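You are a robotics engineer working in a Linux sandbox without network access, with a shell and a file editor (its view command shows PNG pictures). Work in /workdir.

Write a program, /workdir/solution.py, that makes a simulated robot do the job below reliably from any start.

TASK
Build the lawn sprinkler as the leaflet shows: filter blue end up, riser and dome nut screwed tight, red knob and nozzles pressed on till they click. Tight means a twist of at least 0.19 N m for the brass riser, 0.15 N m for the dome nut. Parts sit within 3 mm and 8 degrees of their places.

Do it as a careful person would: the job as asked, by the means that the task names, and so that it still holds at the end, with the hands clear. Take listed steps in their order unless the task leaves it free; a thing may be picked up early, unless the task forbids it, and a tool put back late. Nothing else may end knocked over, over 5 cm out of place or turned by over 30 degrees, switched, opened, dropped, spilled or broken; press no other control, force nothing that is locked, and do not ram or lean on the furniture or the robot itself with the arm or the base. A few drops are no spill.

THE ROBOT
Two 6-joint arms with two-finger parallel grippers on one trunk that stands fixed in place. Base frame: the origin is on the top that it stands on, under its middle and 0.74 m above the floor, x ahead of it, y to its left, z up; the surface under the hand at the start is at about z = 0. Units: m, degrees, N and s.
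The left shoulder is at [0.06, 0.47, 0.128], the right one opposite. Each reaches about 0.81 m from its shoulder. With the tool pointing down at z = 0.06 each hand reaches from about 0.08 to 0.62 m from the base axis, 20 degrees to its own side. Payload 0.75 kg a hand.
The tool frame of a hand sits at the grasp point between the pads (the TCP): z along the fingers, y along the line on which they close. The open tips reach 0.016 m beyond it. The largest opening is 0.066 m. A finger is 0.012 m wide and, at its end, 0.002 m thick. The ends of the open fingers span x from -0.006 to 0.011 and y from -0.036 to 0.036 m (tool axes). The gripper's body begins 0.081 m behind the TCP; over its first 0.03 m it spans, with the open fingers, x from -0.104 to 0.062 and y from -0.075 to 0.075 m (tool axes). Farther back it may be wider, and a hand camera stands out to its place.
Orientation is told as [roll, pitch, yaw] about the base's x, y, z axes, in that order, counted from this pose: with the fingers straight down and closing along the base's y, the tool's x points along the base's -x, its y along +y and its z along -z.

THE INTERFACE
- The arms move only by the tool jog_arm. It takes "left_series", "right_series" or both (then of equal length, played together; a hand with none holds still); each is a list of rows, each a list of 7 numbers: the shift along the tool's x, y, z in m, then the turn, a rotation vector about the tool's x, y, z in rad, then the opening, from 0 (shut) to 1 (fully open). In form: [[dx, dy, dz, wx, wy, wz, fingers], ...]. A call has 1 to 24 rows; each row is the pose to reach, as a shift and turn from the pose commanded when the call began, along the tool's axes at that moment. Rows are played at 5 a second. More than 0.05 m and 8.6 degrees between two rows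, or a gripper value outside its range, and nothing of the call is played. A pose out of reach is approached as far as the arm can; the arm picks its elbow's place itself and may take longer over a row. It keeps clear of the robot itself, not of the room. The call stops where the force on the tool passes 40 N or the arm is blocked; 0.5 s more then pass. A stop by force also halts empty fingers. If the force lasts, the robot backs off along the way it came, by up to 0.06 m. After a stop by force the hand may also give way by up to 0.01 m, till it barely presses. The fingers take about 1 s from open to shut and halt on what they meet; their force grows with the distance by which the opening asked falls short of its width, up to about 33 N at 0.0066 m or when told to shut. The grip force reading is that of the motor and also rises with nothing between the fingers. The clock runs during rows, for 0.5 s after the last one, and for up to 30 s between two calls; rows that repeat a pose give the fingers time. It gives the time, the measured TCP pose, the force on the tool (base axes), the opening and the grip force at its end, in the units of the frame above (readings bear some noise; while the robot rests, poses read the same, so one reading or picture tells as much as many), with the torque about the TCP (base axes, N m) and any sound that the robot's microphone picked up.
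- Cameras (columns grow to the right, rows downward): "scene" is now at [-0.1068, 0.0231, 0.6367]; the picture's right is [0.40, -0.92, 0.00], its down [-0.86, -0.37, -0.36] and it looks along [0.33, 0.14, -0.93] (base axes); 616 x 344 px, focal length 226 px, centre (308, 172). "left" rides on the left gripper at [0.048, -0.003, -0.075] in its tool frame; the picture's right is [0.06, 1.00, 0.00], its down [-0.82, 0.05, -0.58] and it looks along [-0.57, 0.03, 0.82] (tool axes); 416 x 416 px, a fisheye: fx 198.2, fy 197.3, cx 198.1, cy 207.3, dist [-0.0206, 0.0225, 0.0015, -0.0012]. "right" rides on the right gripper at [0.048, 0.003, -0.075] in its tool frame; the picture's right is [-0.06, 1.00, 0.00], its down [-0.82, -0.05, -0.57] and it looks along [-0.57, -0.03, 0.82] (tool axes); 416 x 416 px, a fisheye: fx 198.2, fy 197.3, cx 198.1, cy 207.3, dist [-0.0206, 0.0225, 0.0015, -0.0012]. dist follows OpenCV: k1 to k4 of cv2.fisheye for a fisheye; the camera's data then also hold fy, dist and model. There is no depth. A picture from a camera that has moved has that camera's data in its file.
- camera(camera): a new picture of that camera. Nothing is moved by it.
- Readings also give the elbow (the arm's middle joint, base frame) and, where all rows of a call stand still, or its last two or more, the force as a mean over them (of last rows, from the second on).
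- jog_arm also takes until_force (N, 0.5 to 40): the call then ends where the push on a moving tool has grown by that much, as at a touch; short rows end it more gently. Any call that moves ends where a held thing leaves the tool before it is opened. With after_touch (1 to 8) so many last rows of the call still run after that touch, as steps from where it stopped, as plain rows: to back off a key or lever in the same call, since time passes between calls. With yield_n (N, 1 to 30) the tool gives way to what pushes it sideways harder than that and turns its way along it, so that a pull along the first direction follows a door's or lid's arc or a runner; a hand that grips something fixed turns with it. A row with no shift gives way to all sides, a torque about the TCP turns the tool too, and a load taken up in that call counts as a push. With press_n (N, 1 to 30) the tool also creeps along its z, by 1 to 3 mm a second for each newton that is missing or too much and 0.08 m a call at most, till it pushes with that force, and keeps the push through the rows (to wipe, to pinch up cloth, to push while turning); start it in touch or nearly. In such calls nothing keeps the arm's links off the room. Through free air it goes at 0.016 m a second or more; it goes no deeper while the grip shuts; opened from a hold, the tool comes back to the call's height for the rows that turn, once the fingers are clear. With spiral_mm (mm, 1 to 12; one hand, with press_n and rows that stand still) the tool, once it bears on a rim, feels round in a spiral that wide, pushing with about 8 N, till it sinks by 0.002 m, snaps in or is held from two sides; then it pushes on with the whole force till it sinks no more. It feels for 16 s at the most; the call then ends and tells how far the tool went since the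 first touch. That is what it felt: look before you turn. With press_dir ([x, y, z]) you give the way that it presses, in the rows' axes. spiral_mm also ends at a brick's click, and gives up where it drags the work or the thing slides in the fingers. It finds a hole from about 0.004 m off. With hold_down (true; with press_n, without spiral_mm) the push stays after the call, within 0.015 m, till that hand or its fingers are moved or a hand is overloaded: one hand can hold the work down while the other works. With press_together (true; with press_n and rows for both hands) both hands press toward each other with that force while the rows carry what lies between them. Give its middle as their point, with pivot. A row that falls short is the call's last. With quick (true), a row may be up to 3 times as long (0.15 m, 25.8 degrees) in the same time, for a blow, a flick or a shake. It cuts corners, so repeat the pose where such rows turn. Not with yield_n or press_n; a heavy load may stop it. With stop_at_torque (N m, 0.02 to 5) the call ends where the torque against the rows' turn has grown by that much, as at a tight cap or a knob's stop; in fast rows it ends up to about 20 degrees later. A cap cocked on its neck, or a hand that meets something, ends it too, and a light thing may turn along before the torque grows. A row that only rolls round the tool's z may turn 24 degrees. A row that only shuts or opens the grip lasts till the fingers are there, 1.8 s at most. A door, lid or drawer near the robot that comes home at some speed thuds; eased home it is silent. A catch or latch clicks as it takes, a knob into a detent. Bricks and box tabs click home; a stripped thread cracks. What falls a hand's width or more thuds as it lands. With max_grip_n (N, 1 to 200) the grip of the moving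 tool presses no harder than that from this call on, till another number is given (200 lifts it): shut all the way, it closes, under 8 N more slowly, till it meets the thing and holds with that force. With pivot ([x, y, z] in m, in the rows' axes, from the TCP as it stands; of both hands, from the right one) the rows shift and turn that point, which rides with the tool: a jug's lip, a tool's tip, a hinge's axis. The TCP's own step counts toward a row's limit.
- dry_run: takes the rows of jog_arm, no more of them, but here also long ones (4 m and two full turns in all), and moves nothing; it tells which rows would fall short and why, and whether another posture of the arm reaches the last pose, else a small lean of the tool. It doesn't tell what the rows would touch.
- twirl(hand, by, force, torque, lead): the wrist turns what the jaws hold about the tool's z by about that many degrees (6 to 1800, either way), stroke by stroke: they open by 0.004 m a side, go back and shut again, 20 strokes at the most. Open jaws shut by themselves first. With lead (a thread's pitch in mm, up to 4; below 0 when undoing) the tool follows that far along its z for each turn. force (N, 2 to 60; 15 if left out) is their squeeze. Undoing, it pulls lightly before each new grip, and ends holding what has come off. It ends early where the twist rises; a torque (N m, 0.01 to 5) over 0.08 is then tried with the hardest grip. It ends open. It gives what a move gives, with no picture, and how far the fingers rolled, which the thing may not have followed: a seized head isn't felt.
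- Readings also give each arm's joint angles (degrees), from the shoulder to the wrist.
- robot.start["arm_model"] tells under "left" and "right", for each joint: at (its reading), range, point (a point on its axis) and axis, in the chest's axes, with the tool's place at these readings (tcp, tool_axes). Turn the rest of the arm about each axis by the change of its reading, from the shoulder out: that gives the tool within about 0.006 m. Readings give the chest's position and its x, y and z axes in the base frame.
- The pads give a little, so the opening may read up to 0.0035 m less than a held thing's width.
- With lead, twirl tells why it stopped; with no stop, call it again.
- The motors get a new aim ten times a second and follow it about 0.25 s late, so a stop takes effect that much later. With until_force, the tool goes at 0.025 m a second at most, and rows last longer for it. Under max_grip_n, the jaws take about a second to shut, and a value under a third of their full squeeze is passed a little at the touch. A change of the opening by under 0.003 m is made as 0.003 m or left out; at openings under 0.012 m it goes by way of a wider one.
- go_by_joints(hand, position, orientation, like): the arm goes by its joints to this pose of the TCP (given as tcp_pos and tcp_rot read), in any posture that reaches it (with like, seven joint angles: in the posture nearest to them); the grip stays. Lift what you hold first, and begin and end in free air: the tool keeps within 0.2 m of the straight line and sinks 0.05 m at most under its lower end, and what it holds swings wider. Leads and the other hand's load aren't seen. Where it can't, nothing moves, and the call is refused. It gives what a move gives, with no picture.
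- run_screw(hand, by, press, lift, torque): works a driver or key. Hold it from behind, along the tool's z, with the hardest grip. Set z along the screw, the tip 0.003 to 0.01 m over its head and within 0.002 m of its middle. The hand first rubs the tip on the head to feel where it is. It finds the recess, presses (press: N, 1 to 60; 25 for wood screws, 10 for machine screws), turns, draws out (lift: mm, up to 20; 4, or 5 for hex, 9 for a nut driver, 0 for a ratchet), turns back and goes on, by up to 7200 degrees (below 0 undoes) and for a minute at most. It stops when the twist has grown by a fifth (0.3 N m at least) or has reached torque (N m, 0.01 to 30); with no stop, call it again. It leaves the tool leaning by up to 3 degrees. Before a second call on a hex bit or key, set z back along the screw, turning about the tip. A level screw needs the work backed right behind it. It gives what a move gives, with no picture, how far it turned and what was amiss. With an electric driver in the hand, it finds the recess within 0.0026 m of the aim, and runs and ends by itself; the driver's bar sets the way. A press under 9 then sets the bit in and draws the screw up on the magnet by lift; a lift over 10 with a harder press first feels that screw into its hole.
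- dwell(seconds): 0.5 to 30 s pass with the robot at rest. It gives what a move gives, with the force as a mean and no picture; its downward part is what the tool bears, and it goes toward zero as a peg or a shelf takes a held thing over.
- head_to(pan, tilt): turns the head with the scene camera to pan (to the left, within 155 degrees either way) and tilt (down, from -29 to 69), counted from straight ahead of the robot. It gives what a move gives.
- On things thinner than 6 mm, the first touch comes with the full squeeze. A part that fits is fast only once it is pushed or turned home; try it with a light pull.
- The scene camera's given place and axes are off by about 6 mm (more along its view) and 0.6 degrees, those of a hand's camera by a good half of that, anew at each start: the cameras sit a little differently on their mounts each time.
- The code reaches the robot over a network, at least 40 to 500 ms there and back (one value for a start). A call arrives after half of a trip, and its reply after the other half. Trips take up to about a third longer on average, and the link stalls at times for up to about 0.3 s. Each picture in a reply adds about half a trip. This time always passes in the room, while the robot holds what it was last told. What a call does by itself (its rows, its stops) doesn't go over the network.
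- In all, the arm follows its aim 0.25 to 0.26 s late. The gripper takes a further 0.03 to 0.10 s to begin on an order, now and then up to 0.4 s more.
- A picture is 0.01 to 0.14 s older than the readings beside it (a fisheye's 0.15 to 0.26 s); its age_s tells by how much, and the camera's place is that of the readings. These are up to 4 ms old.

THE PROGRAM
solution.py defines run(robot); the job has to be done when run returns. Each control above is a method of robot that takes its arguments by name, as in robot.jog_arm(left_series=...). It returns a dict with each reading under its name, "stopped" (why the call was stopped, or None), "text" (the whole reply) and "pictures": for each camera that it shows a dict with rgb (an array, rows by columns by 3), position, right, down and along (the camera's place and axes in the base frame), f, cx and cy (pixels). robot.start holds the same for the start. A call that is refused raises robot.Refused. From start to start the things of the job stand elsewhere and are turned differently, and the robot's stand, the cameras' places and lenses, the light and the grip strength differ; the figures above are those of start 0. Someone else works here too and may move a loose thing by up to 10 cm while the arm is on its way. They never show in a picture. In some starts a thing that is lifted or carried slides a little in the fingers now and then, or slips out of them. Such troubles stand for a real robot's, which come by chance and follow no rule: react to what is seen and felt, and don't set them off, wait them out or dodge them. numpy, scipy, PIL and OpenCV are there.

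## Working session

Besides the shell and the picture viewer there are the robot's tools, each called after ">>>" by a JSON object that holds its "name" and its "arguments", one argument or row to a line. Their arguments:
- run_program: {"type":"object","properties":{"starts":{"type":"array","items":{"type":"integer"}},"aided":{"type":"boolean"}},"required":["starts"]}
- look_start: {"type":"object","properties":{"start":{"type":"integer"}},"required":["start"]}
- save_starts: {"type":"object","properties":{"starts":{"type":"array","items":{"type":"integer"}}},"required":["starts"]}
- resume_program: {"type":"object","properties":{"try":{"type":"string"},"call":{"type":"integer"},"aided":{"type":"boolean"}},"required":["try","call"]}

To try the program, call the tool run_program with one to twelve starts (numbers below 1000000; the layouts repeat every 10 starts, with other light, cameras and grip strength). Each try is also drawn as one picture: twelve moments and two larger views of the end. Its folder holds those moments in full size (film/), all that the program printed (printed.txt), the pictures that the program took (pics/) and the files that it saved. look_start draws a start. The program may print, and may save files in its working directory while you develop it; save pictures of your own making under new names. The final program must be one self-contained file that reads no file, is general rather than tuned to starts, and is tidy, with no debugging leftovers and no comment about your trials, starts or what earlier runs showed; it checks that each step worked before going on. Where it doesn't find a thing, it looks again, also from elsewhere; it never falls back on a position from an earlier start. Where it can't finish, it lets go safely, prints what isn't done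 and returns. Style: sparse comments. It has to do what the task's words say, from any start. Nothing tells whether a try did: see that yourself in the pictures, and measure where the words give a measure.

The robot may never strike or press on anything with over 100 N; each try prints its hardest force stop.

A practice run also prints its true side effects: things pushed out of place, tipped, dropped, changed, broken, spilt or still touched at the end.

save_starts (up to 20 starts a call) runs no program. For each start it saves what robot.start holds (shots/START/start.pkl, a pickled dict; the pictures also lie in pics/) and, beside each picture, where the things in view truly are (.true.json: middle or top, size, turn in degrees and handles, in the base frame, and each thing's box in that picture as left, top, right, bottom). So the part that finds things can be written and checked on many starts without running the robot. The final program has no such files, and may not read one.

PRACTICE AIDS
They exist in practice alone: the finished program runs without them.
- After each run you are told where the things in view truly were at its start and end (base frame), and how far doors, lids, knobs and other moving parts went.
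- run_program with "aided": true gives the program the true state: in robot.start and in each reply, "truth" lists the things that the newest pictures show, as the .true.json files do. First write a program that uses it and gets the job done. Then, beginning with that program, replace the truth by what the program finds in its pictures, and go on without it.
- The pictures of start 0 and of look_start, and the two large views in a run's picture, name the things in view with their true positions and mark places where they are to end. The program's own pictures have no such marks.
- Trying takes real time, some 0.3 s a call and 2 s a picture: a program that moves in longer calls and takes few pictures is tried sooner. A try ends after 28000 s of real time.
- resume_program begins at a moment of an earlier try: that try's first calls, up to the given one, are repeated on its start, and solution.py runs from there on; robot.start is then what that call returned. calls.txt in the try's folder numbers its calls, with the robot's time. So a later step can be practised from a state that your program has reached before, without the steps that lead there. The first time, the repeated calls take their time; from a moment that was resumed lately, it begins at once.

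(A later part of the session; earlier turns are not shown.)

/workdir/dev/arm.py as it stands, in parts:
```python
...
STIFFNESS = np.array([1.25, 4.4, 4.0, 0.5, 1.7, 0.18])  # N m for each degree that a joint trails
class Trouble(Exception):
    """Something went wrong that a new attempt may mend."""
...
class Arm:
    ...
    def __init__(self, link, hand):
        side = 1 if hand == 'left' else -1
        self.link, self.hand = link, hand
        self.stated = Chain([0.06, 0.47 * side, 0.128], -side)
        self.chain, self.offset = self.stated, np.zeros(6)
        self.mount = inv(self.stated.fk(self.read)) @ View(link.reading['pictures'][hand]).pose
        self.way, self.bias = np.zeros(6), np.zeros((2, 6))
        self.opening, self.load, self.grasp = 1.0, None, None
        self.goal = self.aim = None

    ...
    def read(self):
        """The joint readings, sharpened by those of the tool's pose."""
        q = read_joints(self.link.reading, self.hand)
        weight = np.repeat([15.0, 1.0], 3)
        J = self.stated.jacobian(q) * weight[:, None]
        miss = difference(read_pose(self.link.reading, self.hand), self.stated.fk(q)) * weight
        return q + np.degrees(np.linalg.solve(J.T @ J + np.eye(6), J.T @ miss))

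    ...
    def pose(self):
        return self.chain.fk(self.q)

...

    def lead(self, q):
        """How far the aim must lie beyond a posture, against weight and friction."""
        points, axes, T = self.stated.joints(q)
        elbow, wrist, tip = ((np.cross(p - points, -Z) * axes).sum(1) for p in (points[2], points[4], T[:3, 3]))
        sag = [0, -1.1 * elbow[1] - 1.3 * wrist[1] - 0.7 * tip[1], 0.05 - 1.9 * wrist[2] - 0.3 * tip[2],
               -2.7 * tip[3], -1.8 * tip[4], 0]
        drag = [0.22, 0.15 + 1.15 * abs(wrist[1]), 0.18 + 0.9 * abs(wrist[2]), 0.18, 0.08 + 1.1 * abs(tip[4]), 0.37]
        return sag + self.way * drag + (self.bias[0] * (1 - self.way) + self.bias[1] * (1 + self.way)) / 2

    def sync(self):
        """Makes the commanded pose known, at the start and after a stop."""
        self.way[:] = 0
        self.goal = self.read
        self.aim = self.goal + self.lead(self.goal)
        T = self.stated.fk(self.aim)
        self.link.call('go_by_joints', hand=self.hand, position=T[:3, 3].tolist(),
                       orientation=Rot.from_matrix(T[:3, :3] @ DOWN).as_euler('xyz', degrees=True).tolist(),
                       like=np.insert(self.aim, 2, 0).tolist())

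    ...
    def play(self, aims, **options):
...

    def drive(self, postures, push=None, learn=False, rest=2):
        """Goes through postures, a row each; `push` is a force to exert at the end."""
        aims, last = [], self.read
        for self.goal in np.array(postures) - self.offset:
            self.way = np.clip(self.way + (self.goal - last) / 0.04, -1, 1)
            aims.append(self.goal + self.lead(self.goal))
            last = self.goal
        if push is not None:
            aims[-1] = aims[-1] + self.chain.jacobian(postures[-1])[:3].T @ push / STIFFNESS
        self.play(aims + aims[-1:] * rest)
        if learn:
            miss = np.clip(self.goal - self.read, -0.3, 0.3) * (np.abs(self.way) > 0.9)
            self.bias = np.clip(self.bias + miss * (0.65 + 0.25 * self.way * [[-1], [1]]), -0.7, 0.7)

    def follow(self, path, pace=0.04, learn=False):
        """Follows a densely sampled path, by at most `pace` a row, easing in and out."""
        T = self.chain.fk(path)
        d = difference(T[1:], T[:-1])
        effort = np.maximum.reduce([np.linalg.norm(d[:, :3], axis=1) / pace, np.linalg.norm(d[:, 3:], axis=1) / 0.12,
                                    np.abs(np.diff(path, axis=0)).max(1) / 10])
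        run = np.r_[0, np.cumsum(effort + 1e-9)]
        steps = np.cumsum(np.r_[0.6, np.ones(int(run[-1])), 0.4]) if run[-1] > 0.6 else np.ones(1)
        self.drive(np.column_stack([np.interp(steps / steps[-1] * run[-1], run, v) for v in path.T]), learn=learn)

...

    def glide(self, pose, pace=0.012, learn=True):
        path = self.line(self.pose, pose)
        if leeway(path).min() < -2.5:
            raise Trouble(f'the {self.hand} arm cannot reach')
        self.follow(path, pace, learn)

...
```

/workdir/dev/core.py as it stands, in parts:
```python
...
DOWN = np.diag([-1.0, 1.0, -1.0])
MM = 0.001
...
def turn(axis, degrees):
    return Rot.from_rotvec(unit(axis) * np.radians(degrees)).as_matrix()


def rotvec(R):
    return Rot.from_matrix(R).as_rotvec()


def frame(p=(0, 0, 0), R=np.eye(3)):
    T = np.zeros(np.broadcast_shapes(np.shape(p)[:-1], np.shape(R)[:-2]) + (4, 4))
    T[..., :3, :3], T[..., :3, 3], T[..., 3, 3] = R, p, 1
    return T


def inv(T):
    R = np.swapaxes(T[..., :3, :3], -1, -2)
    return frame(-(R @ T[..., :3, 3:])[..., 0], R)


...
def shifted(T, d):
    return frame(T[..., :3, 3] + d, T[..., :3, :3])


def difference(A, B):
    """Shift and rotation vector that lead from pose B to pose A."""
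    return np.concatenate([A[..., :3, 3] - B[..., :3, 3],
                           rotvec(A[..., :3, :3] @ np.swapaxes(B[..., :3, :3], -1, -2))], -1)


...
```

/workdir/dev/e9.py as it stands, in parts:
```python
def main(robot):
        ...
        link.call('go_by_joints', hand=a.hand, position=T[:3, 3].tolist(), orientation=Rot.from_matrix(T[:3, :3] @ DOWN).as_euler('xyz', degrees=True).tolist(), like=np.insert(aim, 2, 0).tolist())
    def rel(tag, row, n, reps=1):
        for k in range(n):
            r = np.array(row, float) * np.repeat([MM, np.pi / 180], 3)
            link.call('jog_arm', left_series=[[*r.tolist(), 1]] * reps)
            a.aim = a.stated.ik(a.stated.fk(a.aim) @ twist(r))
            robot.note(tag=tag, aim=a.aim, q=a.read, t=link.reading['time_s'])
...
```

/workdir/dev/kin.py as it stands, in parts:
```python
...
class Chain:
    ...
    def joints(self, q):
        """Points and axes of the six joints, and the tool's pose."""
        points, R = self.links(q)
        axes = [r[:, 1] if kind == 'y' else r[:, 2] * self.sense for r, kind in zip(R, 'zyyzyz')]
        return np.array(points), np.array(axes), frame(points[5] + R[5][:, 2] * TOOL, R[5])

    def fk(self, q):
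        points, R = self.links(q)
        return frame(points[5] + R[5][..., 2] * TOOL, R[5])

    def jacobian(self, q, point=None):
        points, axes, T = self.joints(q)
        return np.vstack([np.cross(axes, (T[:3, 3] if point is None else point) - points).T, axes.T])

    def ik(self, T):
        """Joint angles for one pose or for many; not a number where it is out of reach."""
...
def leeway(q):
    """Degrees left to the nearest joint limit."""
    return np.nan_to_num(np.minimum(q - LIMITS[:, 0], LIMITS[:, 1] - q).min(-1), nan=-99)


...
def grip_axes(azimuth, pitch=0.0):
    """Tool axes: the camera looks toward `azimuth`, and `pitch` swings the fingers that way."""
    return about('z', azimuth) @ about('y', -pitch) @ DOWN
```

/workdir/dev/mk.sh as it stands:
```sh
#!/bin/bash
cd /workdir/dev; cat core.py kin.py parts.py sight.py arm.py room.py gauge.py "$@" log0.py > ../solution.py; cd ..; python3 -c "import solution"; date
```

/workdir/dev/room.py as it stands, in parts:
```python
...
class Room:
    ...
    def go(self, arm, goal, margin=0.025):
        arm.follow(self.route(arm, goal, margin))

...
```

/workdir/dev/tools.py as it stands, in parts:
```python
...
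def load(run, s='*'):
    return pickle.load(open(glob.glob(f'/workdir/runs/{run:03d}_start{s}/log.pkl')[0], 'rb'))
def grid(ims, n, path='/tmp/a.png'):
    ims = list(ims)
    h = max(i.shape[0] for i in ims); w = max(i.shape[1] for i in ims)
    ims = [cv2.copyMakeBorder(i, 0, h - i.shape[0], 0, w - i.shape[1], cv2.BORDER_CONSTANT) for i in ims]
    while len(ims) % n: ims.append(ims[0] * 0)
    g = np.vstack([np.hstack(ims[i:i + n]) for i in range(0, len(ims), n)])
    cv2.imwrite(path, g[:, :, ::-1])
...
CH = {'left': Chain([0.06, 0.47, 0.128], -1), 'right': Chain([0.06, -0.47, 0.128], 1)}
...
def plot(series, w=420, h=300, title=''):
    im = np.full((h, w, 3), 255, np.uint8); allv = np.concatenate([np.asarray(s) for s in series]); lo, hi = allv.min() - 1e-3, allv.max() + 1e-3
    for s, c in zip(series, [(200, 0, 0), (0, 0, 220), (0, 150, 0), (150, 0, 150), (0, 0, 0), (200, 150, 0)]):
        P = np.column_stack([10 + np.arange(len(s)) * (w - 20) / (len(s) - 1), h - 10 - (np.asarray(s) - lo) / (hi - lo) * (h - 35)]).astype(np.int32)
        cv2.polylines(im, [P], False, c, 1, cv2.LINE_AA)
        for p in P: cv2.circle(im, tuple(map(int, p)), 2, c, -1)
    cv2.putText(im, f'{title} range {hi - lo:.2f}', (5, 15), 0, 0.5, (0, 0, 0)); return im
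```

View /tmp/a.png

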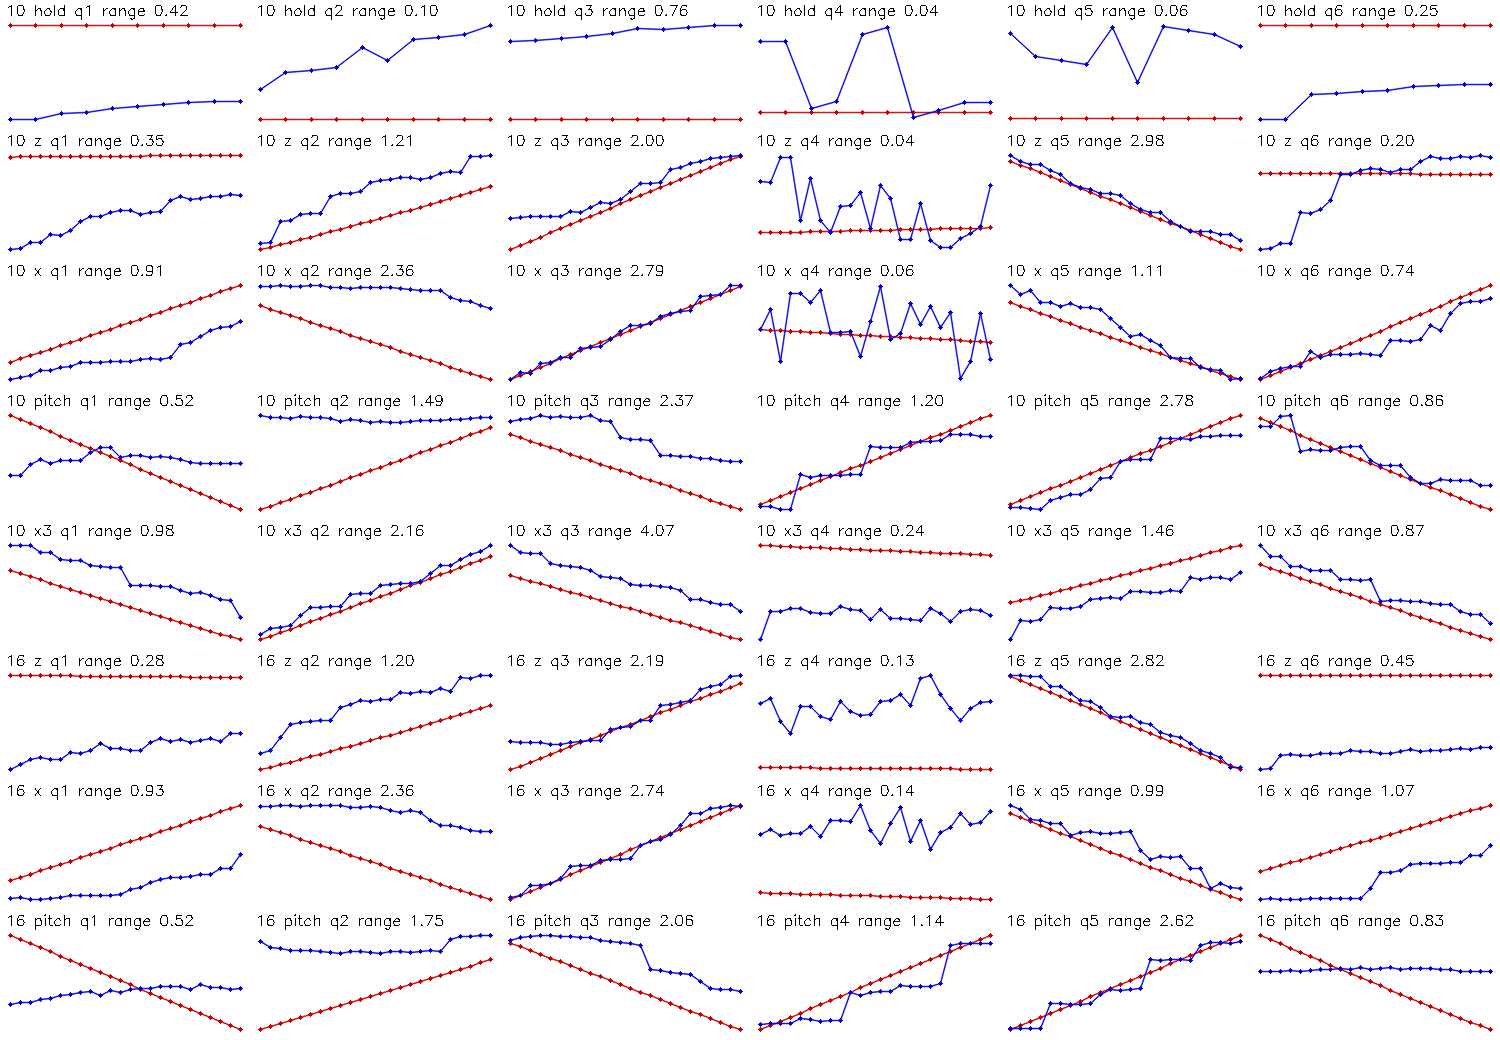

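```bash
cd /workdir; cat > /tmp/q.py <<'E'
import sys; sys.path.insert(0,'/workdir/dev')
from tools import *
ch=CH['left']
S=[]
for run,s in ((13,10),(14,10),(14,16)):
    N=[e[1] for e in load(run,s) if e[0]=='note']
    for tag in dict.fromkeys(n['tag'] for n in N):
        if tag in('hold','dwell'): continue
        M=[n for n in N if n['tag']==tag]; S.append((tag,np.array([n['aim'] for n in M]),np.array([n['q'] for n in M])))
def ortho(R):
    u,_,v=np.linalg.svd(R); return u@v
def rq(R,st): return Rot.from_quat(np.round(Rot.from_matrix(R).as_quat()/st)*st).as_matrix()
ROT={'none':lambda R:R,'R2':lambda R:ortho(np.round(R,2)),'R.005':lambda R:ortho(np.round(R*200)/200),'q2':lambda R:rq(R,0.01),'q.005':lambda R:rq(R,0.005),'q.004':lambda R:rq(R,0.004),'q3':lambda R:rq(R,0.001),
 'rv':lambda R:Rot.from_rotvec(np.round(rotvec(R),2)).as_matrix(),'rvD':lambda R:Rot.from_rotvec(np.round(rotvec(R@DOWN),2)).as_matrix()@DOWN,
 'e.5':lambda R:Rot.from_euler('xyz',np.round(Rot.from_matrix(R@DOWN).as_euler('xyz',degrees=True)*2)/2,degrees=True).as_matrix()@DOWN,
 'e.01':lambda R:Rot.from_euler('xyz',np.round(Rot.from_matrix(R@DOWN).as_euler('xyz'),2)).as_matrix()@DOWN}
def cost(A,Q):
    out=[]
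    for j in range(6):
        lag=A[:,j]-Q[:,j]
        best=9
        sag,band=np.meshgrid(np.linspace(lag.min()-1.2,lag.max()+1.2,80),np.linspace(0,0.9,19)); sag=sag.ravel(); band=band.ravel()
        q=np.full(len(sag),Q[0,j]); e=0
        for k in range(1,len(A)):
            p=np.clip(Q[k-1,j],A[k,j]-sag-band,A[k,j]-sag+band); e=e+(p-Q[k,j])**2
        out.append(e.min()/len(A))
    return out
if __name__=='__main__':
  for ps in (0,0.5,1):
    for n,f in ROT.items():
        c=[]
        for tag,A,Q in S:
            T=ch.fk(A); p=T[:,:3,3]
            if ps: p=np.round(p/MM/ps)*ps*MM
            c.append(cost(ch.ik(frame(p,f(T[:,:3,:3]))),Q))
        print(ps,n,(np.sqrt(np.mean(c,0))*100).round(1))
E
python3 /tmp/q.py
```

```text
0 none [ 2.5  5.6  9.2  6.4 12.2  5.7]
0 R2 [ 2.4  5.5  8.8  7.3 12.4  6.9]
0 R.005 [ 2.4  5.6  9.7  6.5 12.9  6.2]
0 q2 [ 2.5  7.7 12.4  8.4 15.5  6.7]
0 q.005 [ 2.4  6.4 10.4  7.7 14.   6.8]
0 q.004 [ 2.4  6.   9.5  7.2 13.7  6.7]
0 q3 [ 2.5  5.6  9.3  6.4 12.5  5.9]
0 rv [ 2.4  6.3 10.4  7.  13.9  5.9]
0 rvD [ 2.4  6.2 10.2  7.7 13.6  6.5]
0 e.5 [ 2.5  6.   9.7  7.6 13.5  6.2]
0 e.01 [ 2.4  5.6  9.   7.7 13.   7. ]
0.5 none [ 2.5  5.8  9.3  6.4 12.1  5.6]
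0.5 R2 [ 2.5  5.8  9.   7.3 12.4  6.8]
0.5 R.005 [ 2.5  5.8  9.8  6.5 12.8  6.1]
0.5 q2 [ 2.5  7.8 12.3  8.4 15.3  6.6]
0.5 q.005 [ 2.5  6.5 10.6  7.7 14.1  6.7]
0.5 q.004 [ 2.5  6.2  9.6  7.2 13.6  6.6]
0.5 q3 [ 2.5  5.8  9.3  6.4 12.3  5.8]
0.5 rv [ 2.5  6.4 10.4  7.  13.9  5.9]
0.5 rvD [ 2.5  6.5 10.4  7.7 13.7  6.4]
0.5 e.5 [ 2.5  6.2  9.8  7.6 13.4  6.2]
0.5 e.01 [ 2.5  5.8  9.4  7.7 13.1  6.9]
1 none [ 2.9  6.1 10.2  6.4 12.6  6. ]
1 R2 [ 2.9  5.9  9.8  7.3 12.7  7.1]
1 R.005 [ 2.9  6.2 10.6  6.5 13.2  6.3]
1 q2 [ 2.9  8.1 13.4  8.4 15.7  7.1]
1 q.005 [ 2.9  6.7 11.1  7.7 14.1  7. ]
1 q.004 [ 2.9  6.4 10.5  7.2 13.9  6.9]
1 q3 [ 2.9  6.  10.2  6.4 12.7  6.2]
1 rv [ 2.9  6.8 11.1  7.  14.1  6.1]
1 rvD [ 2.9  6.5 10.9  7.7 13.7  6.7]
1 e.5 [ 2.9  6.3 10.7  7.6 13.9  6.5]
1 e.01 [ 2.9  6.   9.9  7.7 13.2  7.3]
```

```bash
cd /workdir; cat > /tmp/q2.py <<'E'
from q import *
np.set_printoptions(precision=2)
for idx in range(len(S)):
    tag,A,Q=S[idx]
    if tag not in('pitch','q235jog'): continue
    T=ch.fk(A); R=ch.fk(Q)
    print(tag)
    for k in range(len(A)):
        if k<26: print(k,np.round(T[k,:3,:3].ravel()[[0,1,2,5,6,7]]*100,2),'dq',Q[k]-Q[max(k-1,0)])
    if idx>7: break
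E
cd /tmp; python3 q2.py
```

```text
q235jog
0 [-94.08  33.89   0.36  -0.85  -0.63  -0.68] dq [0. 0. 0. 0. 0. 0.]
1 [-94.08  33.89   0.24  -0.72  -0.47  -0.6 ] dq [ 0.01 -0.   -0.02  0.02 -0.02  0.  ]
2 [-94.08  33.89   0.12  -0.59  -0.32  -0.52] dq [-0.    0.02 -0.05 -0.    0.03 -0.  ]
3 [-94.08  33.89   0.01  -0.46  -0.16  -0.44] dq [ 0.03  0.37 -0.59 -0.07  0.72  0.12]
4 [-94.08  33.89  -0.11  -0.34  -0.01  -0.35] dq [ 0.01  0.01 -0.04  0.   -0.01  0.  ]
5 [-94.08  33.89  -0.23  -0.21   0.14  -0.27] dq [ 0.08  0.23 -0.29  0.02  0.17  0.09]
6 [-94.08  33.89  -0.34  -0.08   0.3   -0.19] dq [ 0.01  0.11 -0.14  0.    0.04  0.  ]
7 [-94.08  33.89  -0.46   0.05   0.45  -0.11] dq [ 0.01  0.04 -0.1   0.01  0.06  0.01]
8 [-94.08  33.89  -0.34  -0.08   0.3   -0.19] dq [ 0.02 -0.01 -0.01 -0.03 -0.03 -0.04]
9 [-94.08  33.89  -0.23  -0.21   0.14  -0.27] dq [ 0.01  0.03 -0.05  0.01  0.02  0.01]
10 [-94.08  33.89  -0.11  -0.34  -0.01  -0.35] dq [-0.01  0.   -0.   -0.   -0.06 -0.  ]
11 [-94.08  33.89   0.01  -0.46  -0.16  -0.44] dq [ 0.01  0.02 -0.01  0.   -0.01  0.  ]
12 [-94.08  33.89   0.12  -0.59  -0.32  -0.52] dq [0. 0. 0. 0. 0. 0.]
13 [-94.08  33.89   0.24  -0.72  -0.47  -0.6 ] dq [-0.01  0.    0.02 -0.   -0.   -0.  ]
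14 [-94.08  33.89   0.36  -0.85  -0.63  -0.68] dq [-0.01 -0.02  0.58 -0.01 -0.79 -0.01]
15 [-94.08  33.89   0.47  -0.98  -0.78  -0.76] dq [ 0.   -0.    0.03  0.    0.    0.  ]
16 [-94.08  33.89   0.59  -1.11  -0.93  -0.85] dq [ 0.   -0.03  0.05  0.   -0.02  0.  ]
17 [-94.08  33.89   0.71  -1.24  -1.09  -0.93] dq [ 0.01  0.    0.16  0.03 -0.06  0.  ]
18 [-94.08  33.89   0.82  -1.37  -1.24  -1.01] dq [ 0.   -0.03  0.07  0.   -0.05  0.  ]
19 [-94.08  33.89   0.94  -1.5   -1.39  -1.09] dq [-0.05 -0.19  0.51 -0.27 -0.49  0.01]
20 [-94.08  33.89   1.06  -1.63  -1.55  -1.18] dq [ 0.   -0.1   0.19  0.   -0.1   0.1 ]
21 [-94.07  33.89   1.17  -1.76  -1.7   -1.26] dq [ 0.04 -0.11  0.2   0.02 -0.1   0.02]
22 [-94.07  33.89   1.29  -1.89  -1.86  -1.34] dq [ 0.   -0.15  0.    0.02  0.02 -0.  ]
23 [-94.07  33.89   1.41  -2.02  -2.01  -1.42] dq [-0.   -0.34  0.51  0.29 -0.52 -0.29]
24 [-94.07  33.89   1.29  -1.89  -1.86  -1.34] dq [ 0.   -0.05  0.22 -0.02 -0.16 -0.05]
25 [-94.07  33.89   1.17  -1.76  -1.7   -1.26] dq [ 0.01 -0.02 -0.01 -0.13  0.3   0.02]
pitch
0 [-94.08  33.89   0.31  -0.92  -0.6   -0.76] dq [0. 0. 0. 0. 0. 0.]
1 [-94.08  33.89   0.15  -0.87  -0.43  -0.76] dq [ 0.   -0.04  0.03  0.   -0.    0.  ]
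2 [-94.08  33.89  -0.02  -0.81  -0.26  -0.76] dq [ 0.06 -0.    0.04 -0.04 -0.02  0.08]
3 [-94.08  33.89  -0.18  -0.75  -0.08  -0.76] dq [ 0.03 -0.02  0.08 -0.01 -0.04  0.02]
4 [-94.08  33.89  -0.35  -0.69   0.09  -0.76] dq [-0.02  0.04 -0.06  0.44  0.27 -0.33]
5 [-94.08  33.89  -0.51  -0.63   0.27  -0.76] dq [ 0.02 -0.02  0.02 -0.03  0.09  0.01]
6 [-94.08  33.89  -0.68  -0.57   0.44  -0.76] dq [ 0.    0.   -0.02  0.02  0.09 -0.  ]
7 [-94.08  33.89  -0.84  -0.51   0.62  -0.76] dq [-0.   -0.01 -0.    0.    0.01  0.  ]
8 [-94.08  33.89  -1.    -0.45   0.79  -0.76] dq [ 0.04 -0.05  0.05 -0.    0.12  0.02]
9 [-94.08  33.89  -1.17  -0.39   0.97  -0.76] dq [ 0.03  0.03 -0.12  0.01  0.35  0.01]
10 [-94.07  33.89  -1.33  -0.33   1.14  -0.76] dq [-0.   -0.01 -0.03 -0.    0.01 -0.  ]
11 [-94.07  33.89  -1.5   -0.27   1.32  -0.76] dq [-0.05 -0.03 -0.4   0.36  0.49 -0.12]
12 [-94.07  33.89  -1.66  -0.21   1.49  -0.76] dq [ 0.01  0.01 -0.05 -0.02  0.04 -0.04]
13 [-94.06  33.89  -1.82  -0.16   1.66  -0.76] dq [-0.   -0.01 -0.    0.    0.01  0.  ]
14 [-94.06  33.89  -1.99  -0.1    1.84  -0.76] dq [-0.01 -0.   -0.01 -0.    0.   -0.  ]
15 [-94.06  33.89  -2.15  -0.04   2.01  -0.76] dq [ 0.01  0.01 -0.37  0.07  0.62 -0.1 ]
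16 [-94.05  33.89  -2.32   0.02   2.19  -0.76] dq [-0.01  0.01 -0.02  0.01 -0.01 -0.06]
17 [-94.05  33.89  -2.48   0.08   2.36  -0.76] dq [-0.01 -0.   -0.01 -0.   -0.01 -0.  ]
18 [-94.05  33.89  -2.65   0.14   2.54  -0.76] dq [-0.02  0.01 -0.01  0.01 -0.    0.04]
19 [-94.04  33.89  -2.81   0.2    2.71  -0.76] dq [-0.    0.02 -0.04  0.07  0.08 -0.01]
20 [-94.04  33.89  -2.97   0.26   2.89  -0.76] dq [0. 0. 0. 0. 0. 0.]
21 [-94.03  33.89  -3.14   0.32   3.06  -0.76] dq [-0.    0.02 -0.05 -0.    0.03 -0.  ]
22 [-94.02  33.89  -3.3    0.38   3.23  -0.76] dq [-0.    0.01 -0.01 -0.02 -0.   -0.05]
23 [-94.02  33.89  -3.47   0.44   3.41  -0.76] dq [0. 0. 0. 0. 0. 0.]
```

```bash
cd /tmp; cat > q3.py <<'E'
from q import *
ims=[]
for run,s,tags in ((13,10,('q235jog','q23jog','q46jog')),(14,10,('z','pitch')),(14,16,('z','pitch'))):
    L=load(run,s)
    for tag in tags:
        rows=[(L[i][1],L[i-1][2]) for i in range(len(L)) if L[i][0]=='note' and L[i][1]['tag']==tag]
        tau=np.array([ch.jacobian(n['q']).T@np.r_[r['left_wrist_force'],r['left_moment']] for n,r in rows])
        lag=np.array([n['aim']-n['q'] for n,r in rows])
        for j in range(6): ims.append(plot([lag[:,j]-lag[:,j].mean(),-(tau[:,j]-tau[:,j].mean())/STIFFNESS[j]],250,140,f'{s} {tag} {j+1}'))
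grid(ims,6)
E
python3 q3.py
```

```text
(no output)
```

View /tmp/a.png

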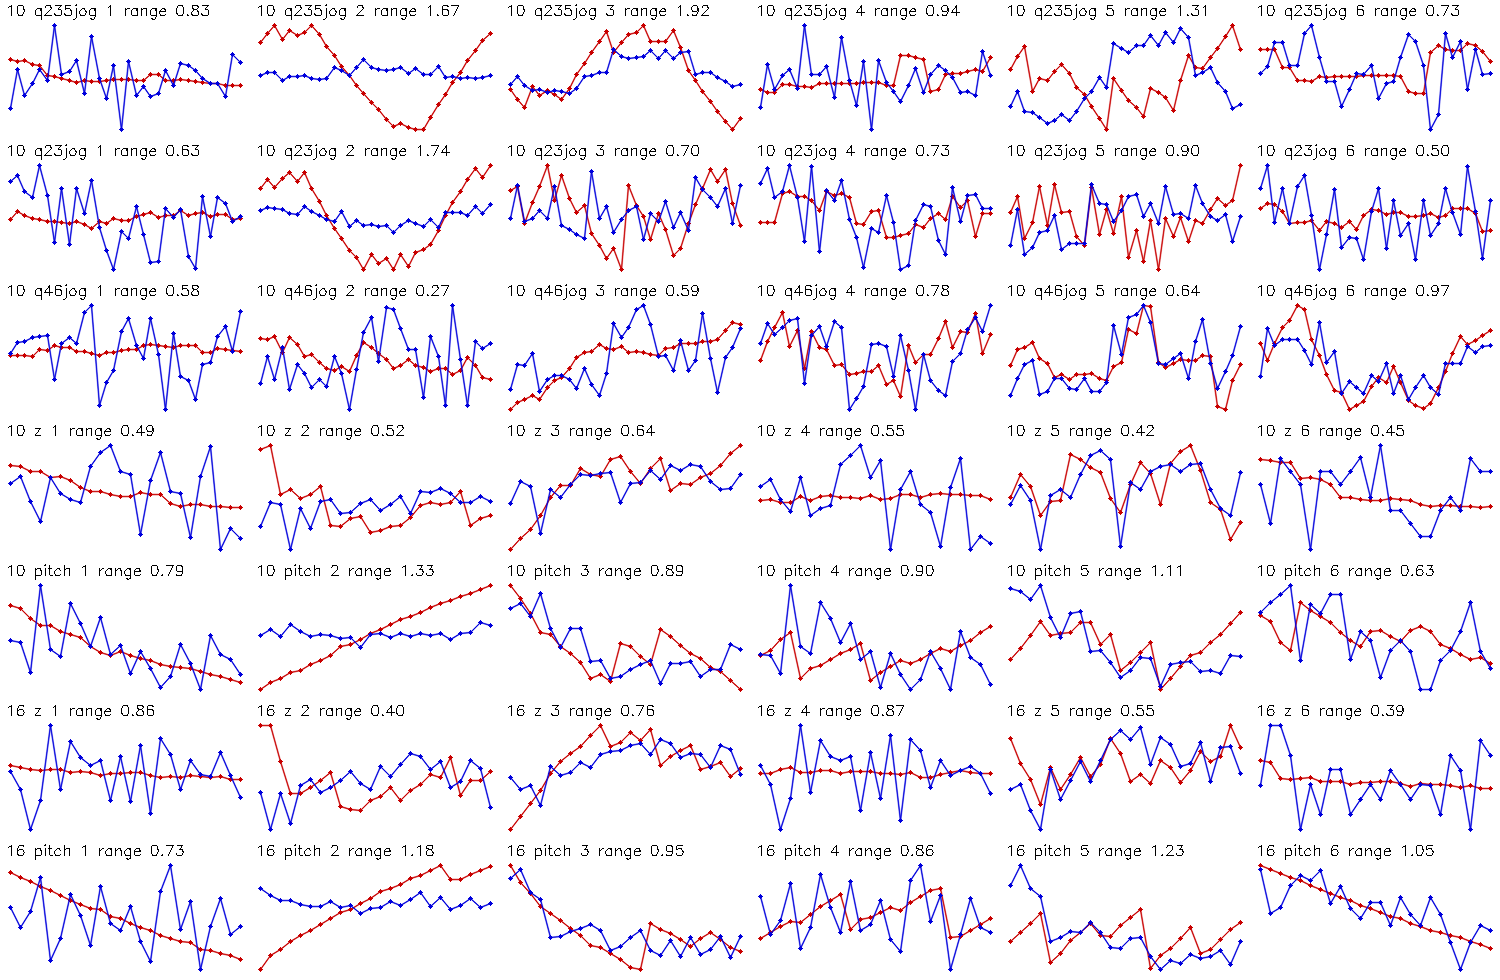

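```bash
cd /workdir/dev; python3 - <<'E'
s=open('e9.py').read()
s=s[:s.index("    def rel(")]+'''    d = np.array([.06, .06, -.07, .07, .08, .1])
    up = np.array([1, -1.6, -1.2, 1, 1, 1.2])
    def note(tag, aim): robot.note(tag=tag, aim=aim, q=a.read)
    for k in range(16):
        aim = base + max(k - 4, 0) * d
        a.play([aim + 1.2 * up] * 2 + [aim] * 3); note('step', aim)
    for k in range(16):
        aim = base + max(k - 4, 0) * d
        a.play([aim + 1.2 * up] * 2 + [aim + f * up for f in (.9, .6, .3)] + [aim] * 2); note('ramp', aim)
    band = np.array([.3, .75, .5, .25, .35, .4])
    for k in range(16):
        aim = base + max(k - 4, 0) * d
        a.play([aim + band * 2.0 * (1 - i / 14) * (1, 1, -1, -1)[i % 4] for i in range(14)] + [aim] * 1); note('dither', aim)
'''
open('e9.py','w').write(s)
E
./mk.sh e9.py
```

```text
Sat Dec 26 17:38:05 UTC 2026
```

>>> {"name": "run_program", "arguments": {
  "starts": [10,16],
  "aided": true
}}

```text
start 10: the program ran to its end; ended at 132 s after 55 calls; force stops 0; side effects: none; picture: runs/015_start10/film.png
truly, at the start (base frame, m): sprinkler foot middle [0.157, 0.073, 0.023], turned -90.0 degrees; water filter middle [0.09, -0.241, 0.018], turned -89.0 degrees; nylon bush middle [0.354, -0.164, 0.018], turned 108.0 degrees; nylon bush middle [0.339, -0.117, 0.018], turned 108.0 degrees; sprinkler rotor middle [0.313, 0.336, 0.016], turned -76.0 degrees; brass riser middle [0.03, -0.11, 0.013], turned -17.0 degrees; spray nozzle middle [0.278, 0.195, 0.008], turned -6.0 degrees; spray nozzle middle [0.196, 0.524, 0.008], turned 153.0 degrees; spray nozzle middle [0.201, 0.211, 0.008], turned 16.0 degrees; dome nut middle [0.346, 0.085, 0.012], turned -105.0 degrees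; flow knob middle [0.216, -0.259, 0.008], turned -132.0 degrees; parts board middle [0.338, -0.115, 0.01], turned 108.0 degrees
truly, at the end (base frame, m): sprinkler foot middle [0.157, 0.073, 0.023], turned -90.0 degrees; water filter middle [0.09, -0.241, 0.018], turned -89.0 degrees; nylon bush middle [0.354, -0.164, 0.018], turned 108.0 degrees; nylon bush middle [0.339, -0.117, 0.018], turned 108.0 degrees; sprinkler rotor middle [0.313, 0.336, 0.016], turned -76.0 degrees; brass riser middle [0.03, -0.11, 0.013], turned -17.0 degrees; spray nozzle middle [0.278, 0.195, 0.008], turned -6.0 degrees; spray nozzle middle [0.196, 0.524, 0.008], turned 153.0 degrees; spray nozzle middle [0.201, 0.211, 0.008], turned 16.0 degrees; dome nut middle [0.346, 0.085, 0.012], turned -105.0 degrees; flow knob middle [0.216, -0.259, 0.008], turned -132.0 degrees; parts board middle [0.338, -0.115, 0.01], turned 108.0 degrees

start 16: the program ran to its end; ended at 141 s after 55 calls; force stops 0; side effects: none; picture: runs/015_start16/film.png
truly, at the start (base frame, m): sprinkler foot middle [0.191, 0.141, 0.023], turned -138.0 degrees; water filter middle [0.287, 0.236, 0.018], turned 124.0 degrees; nylon bush middle [0.398, 0.469, 0.018], turned -112.0 degrees; nylon bush middle [0.38, 0.423, 0.018], turned -112.0 degrees; sprinkler rotor middle [0.028, -0.174, 0.016], turned 146.0 degrees; brass riser middle [0.141, 0.334, 0.013], turned -4.0 degrees; spray nozzle middle [0.037, 0.165, 0.008], turned -126.0 degrees; spray nozzle middle [-0.019, 0.211, 0.008], turned 99.0 degrees; spray nozzle middle [0.093, -0.022, 0.008], turned -139.0 degrees; dome nut middle [0.191, 0.42, 0.012], turned -55.0 degrees; flow knob middle [0.442, 0.353, 0.008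], turned 166.0 degrees; parts board middle [0.379, 0.421, 0.01], turned -112.0 degrees; leaflet middle [0.525, 0.07, 0.133], turned -151.0 degrees
truly, at the end (base frame, m): sprinkler foot middle [0.191, 0.141, 0.023], turned -138.0 degrees; water filter middle [0.287, 0.236, 0.018], turned 124.0 degrees; nylon bush middle [0.398, 0.469, 0.018], turned -112.0 degrees; nylon bush middle [0.38, 0.423, 0.018], turned -112.0 degrees; sprinkler rotor middle [0.028, -0.174, 0.016], turned 146.0 degrees; brass riser middle [0.141, 0.334, 0.013], turned -4.0 degrees; spray nozzle middle [0.037, 0.165, 0.008], turned -126.0 degrees; spray nozzle middle [-0.019, 0.211, 0.008], turned 99.0 degrees; spray nozzle middle [0.093, -0.022, 0.008], turned -139.0 degrees; dome nut middle [0.191, 0.42, 0.012], turned -55.0 degrees; flow knob middle [0.442, 0.353, 0.008], turned 166.0 degrees; leaflet middle [0.525, 0.07, 0.133], turned -151.0 degrees; parts board middle [0.379, 0.421, 0.01], turned -112.0 degrees
```

```bash
cd /workdir; python3 - <<'E'
import sys; sys.path.insert(0,'/workdir/dev')
from tools import *
ims=[]; ch=CH['left']
for run in (10,16):
    L=load(15,run); N=[e[1] for e in L if e[0]=='note']
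    for tag in ('step','ramp','dither'):
        M=[n for n in N if n['tag']==tag]
        lag=np.array([n['aim']-n['q'] for n in M]); d=np.array([difference(ch.fk(n['q']),ch.fk(n['aim'])) for n in M])
        print(run,tag,lag.mean(0),lag[1:].std(0),d[1:,:3].std(0)*1000)
        for j in range(6): ims.append(plot([[n['aim'][j]-lag[:,j].mean() for n in M],[n['q'][j] for n in M]],250,130,f'{run} {tag} q{j+1}'))
grid(ims,6)
E
```

```text
10 step [-0.17 -0.31 -0.26 -0.16 -0.03 -0.04] [0.16 0.13 0.23 0.13 0.23 0.21] [0.92 0.83 1.25]
10 ramp [-0.24 -0.29 -0.27 -0.1   0.05 -0.25] [0.1  0.14 0.21 0.11 0.18 0.19] [0.51 0.51 0.5 ]
10 dither [ 0.11 -0.83 -0.72 -0.05 -0.    0.02] [0.11 0.18 0.23 0.05 0.14 0.13] [0.81 0.93 0.87]
16 step [-0.33 -0.31 -0.08 -0.16 -0.13 -0.25] [0.11 0.24 0.38 0.11 0.24 0.14] [1.13 0.79 0.95]
16 ramp [-0.25 -0.23 -0.38 -0.19  0.11 -0.27] [0.11 0.16 0.21 0.12 0.17 0.22] [0.76 0.72 0.61]
16 dither [ 0.1  -0.82 -0.89 -0.03  0.16 -0.03] [0.12 0.14 0.16 0.05 0.12 0.12] [0.85 0.91 0.72]
```

View /tmp/a.png

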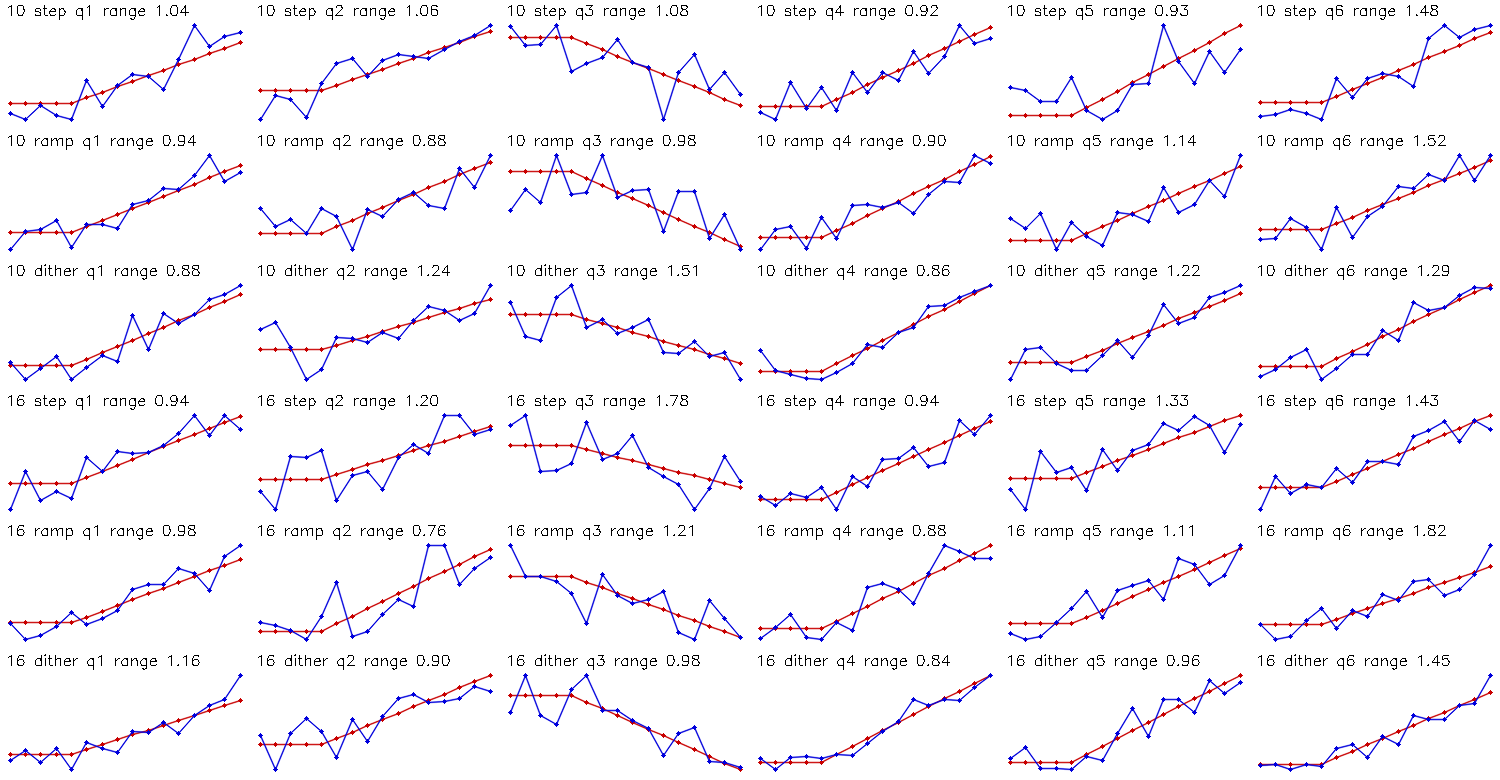

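```bash
cd /workdir; python3 - <<'E'
import sys; sys.path.insert(0,'/workdir/dev')
from tools import *
ims=[]; ch=CH['left']
for s in (10,16):
  N=[e[1] for e in load(14,s) if e[0]=='note']
  for tag in ('z','x','x3'):
    M=[n for n in N if n['tag']==tag]
    Rz=turn(Z,-48)
    def c(q,T0):
        d=difference(ch.fk(q),T0); return np.r_[d[:3]@Rz*1000,np.degrees(d[3:]@Rz)]
    A=np.array([c(n['aim'],ch.fk(M[0]['aim'])) for n in M]); B=np.array([c(n['q'],ch.fk(M[0]['q'])) for n in M])
    for j in range(5): ims.append(plot([A[:,j],B[:,j]],300,150,f'{s} {tag} {"radial tang z rr pitch yaw".split()[j]}'))
grid(ims,5)
E
```

```text
(no output)
```

View /tmp/a.png

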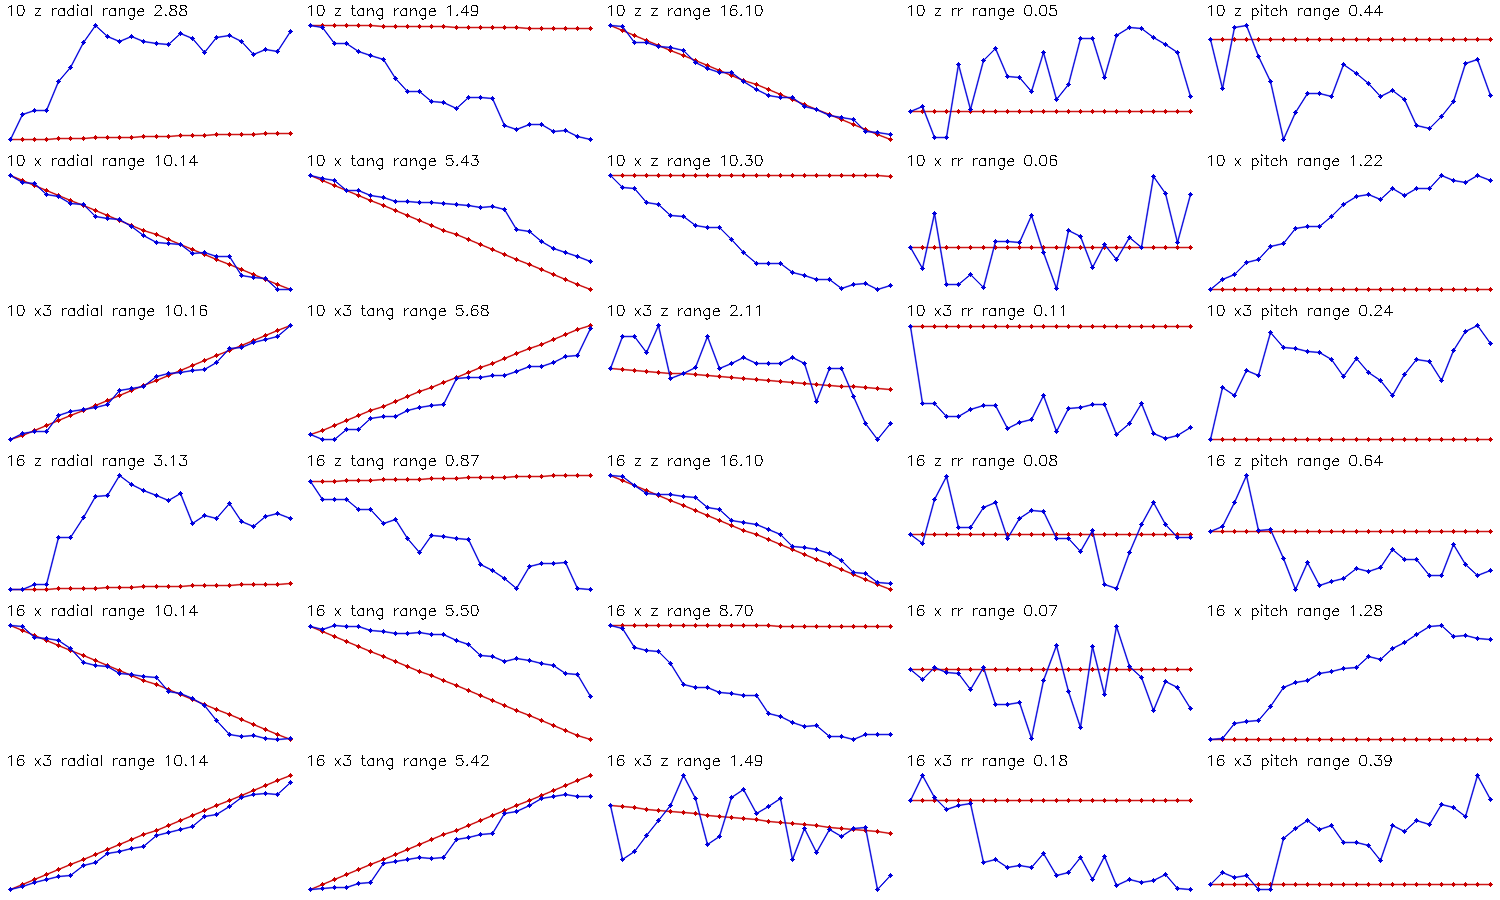

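```bash
cd /workdir/dev; python3 - <<'E'
s=open('arm.py').read()
a=s.index("    def lead(self, q):"); b=s.index("    def sync(self):")
s=s[:a]+'''    def lag(self, q):
        """How far each joint trails its aim for its weight, and how far either way for its friction."""
        points, axes, T = self.stated.joints(q)
        elbow, wrist, tip = ((np.cross(p - points, -Z) * axes).sum(1) for p in (points[2], points[4], T[:3, 3]))
        sag = [0, -1.1 * elbow[1] - 1.3 * wrist[1] - 0.7 * tip[1], 0.05 - 1.9 * wrist[2] - 0.3 * tip[2],
               -2.7 * tip[3], -1.8 * tip[4], 0]
        drag = [0.22, 0.15 + 1.15 * abs(wrist[1]), 0.18 + 0.9 * abs(wrist[2]), 0.15, 0.1 + 1.1 * abs(tip[4]), 0.3]
        return np.array(sag), np.array(drag)

'''+s[b:]
s=s.replace('''        self.way[:] = 0
        self.goal = self.read
        self.aim = self.goal + self.lead(self.goal)
''','''        self.slack = np.zeros(6)
        self.aim = self.read + self.lag(self.read)[0]
''')
a=s.index("    def drive(self"); b=s.index("    def follow(self")
s=s[:a]+'''    def drive(self, postures, push=np.zeros(3), rest=2):
        """Goes through postures, a row each; `push` is a force to exert at the end."""
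        aims, last = [], self.read
        for goal in np.array(postures) - self.offset:
            sag, drag = self.lag(goal)
            self.slack = np.clip(self.slack + 4 * (goal - last), -drag, drag)
            aims.append(goal + sag + self.slack)
            last = goal
        aims[-1] = aims[-1] + self.chain.jacobian(postures[-1])[:3].T @ push / STIFFNESS
        self.play(aims + aims[-1:] * rest)

    def nudge(self, shift):
        """A small shift with no turn commanded, which the motors follow best."""
        before, drag = self.read, self.ease * self.lag(self.read)[1]
        gain = np.degrees(np.linalg.inv(self.stated.jacobian(self.aim))[:, :3])
        effect = np.radians(self.chain.jacobian(self.q)[:3])
        slack, step = np.clip(self.slack, -drag, drag), shift
        for _ in range(40):
            moved = slack + gain @ step - np.clip(slack + gain @ step, -drag, drag)
            step = step + 0.7 * (shift - effect @ moved)
        aim = self.stated.ik(shifted(self.stated.fk(self.aim), step))
        if leeway(aim) < -3:
            raise Trouble(f'the {self.hand} arm cannot reach')
        change = aim - self.aim
        self.play([aim] * 2)
        self.slack = np.clip(slack + change - (self.kappa * (self.read - before) + (1 - self.kappa) * moved), -drag, drag)

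'''+s[b:]
s=s.replace("self.way, self.bias = np.zeros(6), np.zeros((2, 6))\n        ","").replace("self.goal = self.aim = None","self.aim = self.slack = None")
s=s.replace(", learn=False):",'):').replace(", learn=learn)",")").replace(", learn=True):","):").replace("pace, learn)","pace)")
open('arm.py','w').write(s)
s=open('e9.py').read()
s=s[:s.index("    q0 = ")]+'''    targets = [((0.35, 0.15, 0.13), -20, 0), ((0.2, 0.2, 0.10), 60, 20), ((0.42, 0.1, 0.15), -60, 40), ((0.3, 0.22, 0.14), 150, -30), ((0.47, 0.12, 0.1), -100, 0)]
    for p, az, pitch in targets:
        T = frame(p, grip_axes(az, pitch))
        if leeway(a.chain.ik(T)) < 3: print('skip', p); continue
        for a.kappa, a.ease, g in ((0, 0.8, 1), (1, 0.8, 1), (0.5, 0.8, 0.7)):
            room.go(a, a.chain.ik(shifted(T, [0.02, 0.01, 0.04])))
            a.glide(shifted(T, 0.022 * Z)); a.glide(shifted(T, 0.012 * Z))
            E = [difference(a.pose, T)]
            for dz in (2.5, 2.5, 2, 1.5, 1, 1, 1, 1, 1):
                e = T[:3, 3] - a.pose[:3, 3]
                a.nudge(np.r_[g * e[:2], -dz * MM]); E.append(difference(a.pose, T))
            E = np.array(E)
            robot.note(k=a.kappa, E=E)
            print(a.kappa, (np.linalg.norm(E[:, :2], axis=1) / MM).round(1), round(E[-1, 2] / MM, 1), np.degrees(E[-1, 3:]).round(1))
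'''
open('e9.py','w').write(s)
E
./mk.sh e9.py
```

```text
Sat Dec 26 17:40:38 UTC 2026
```

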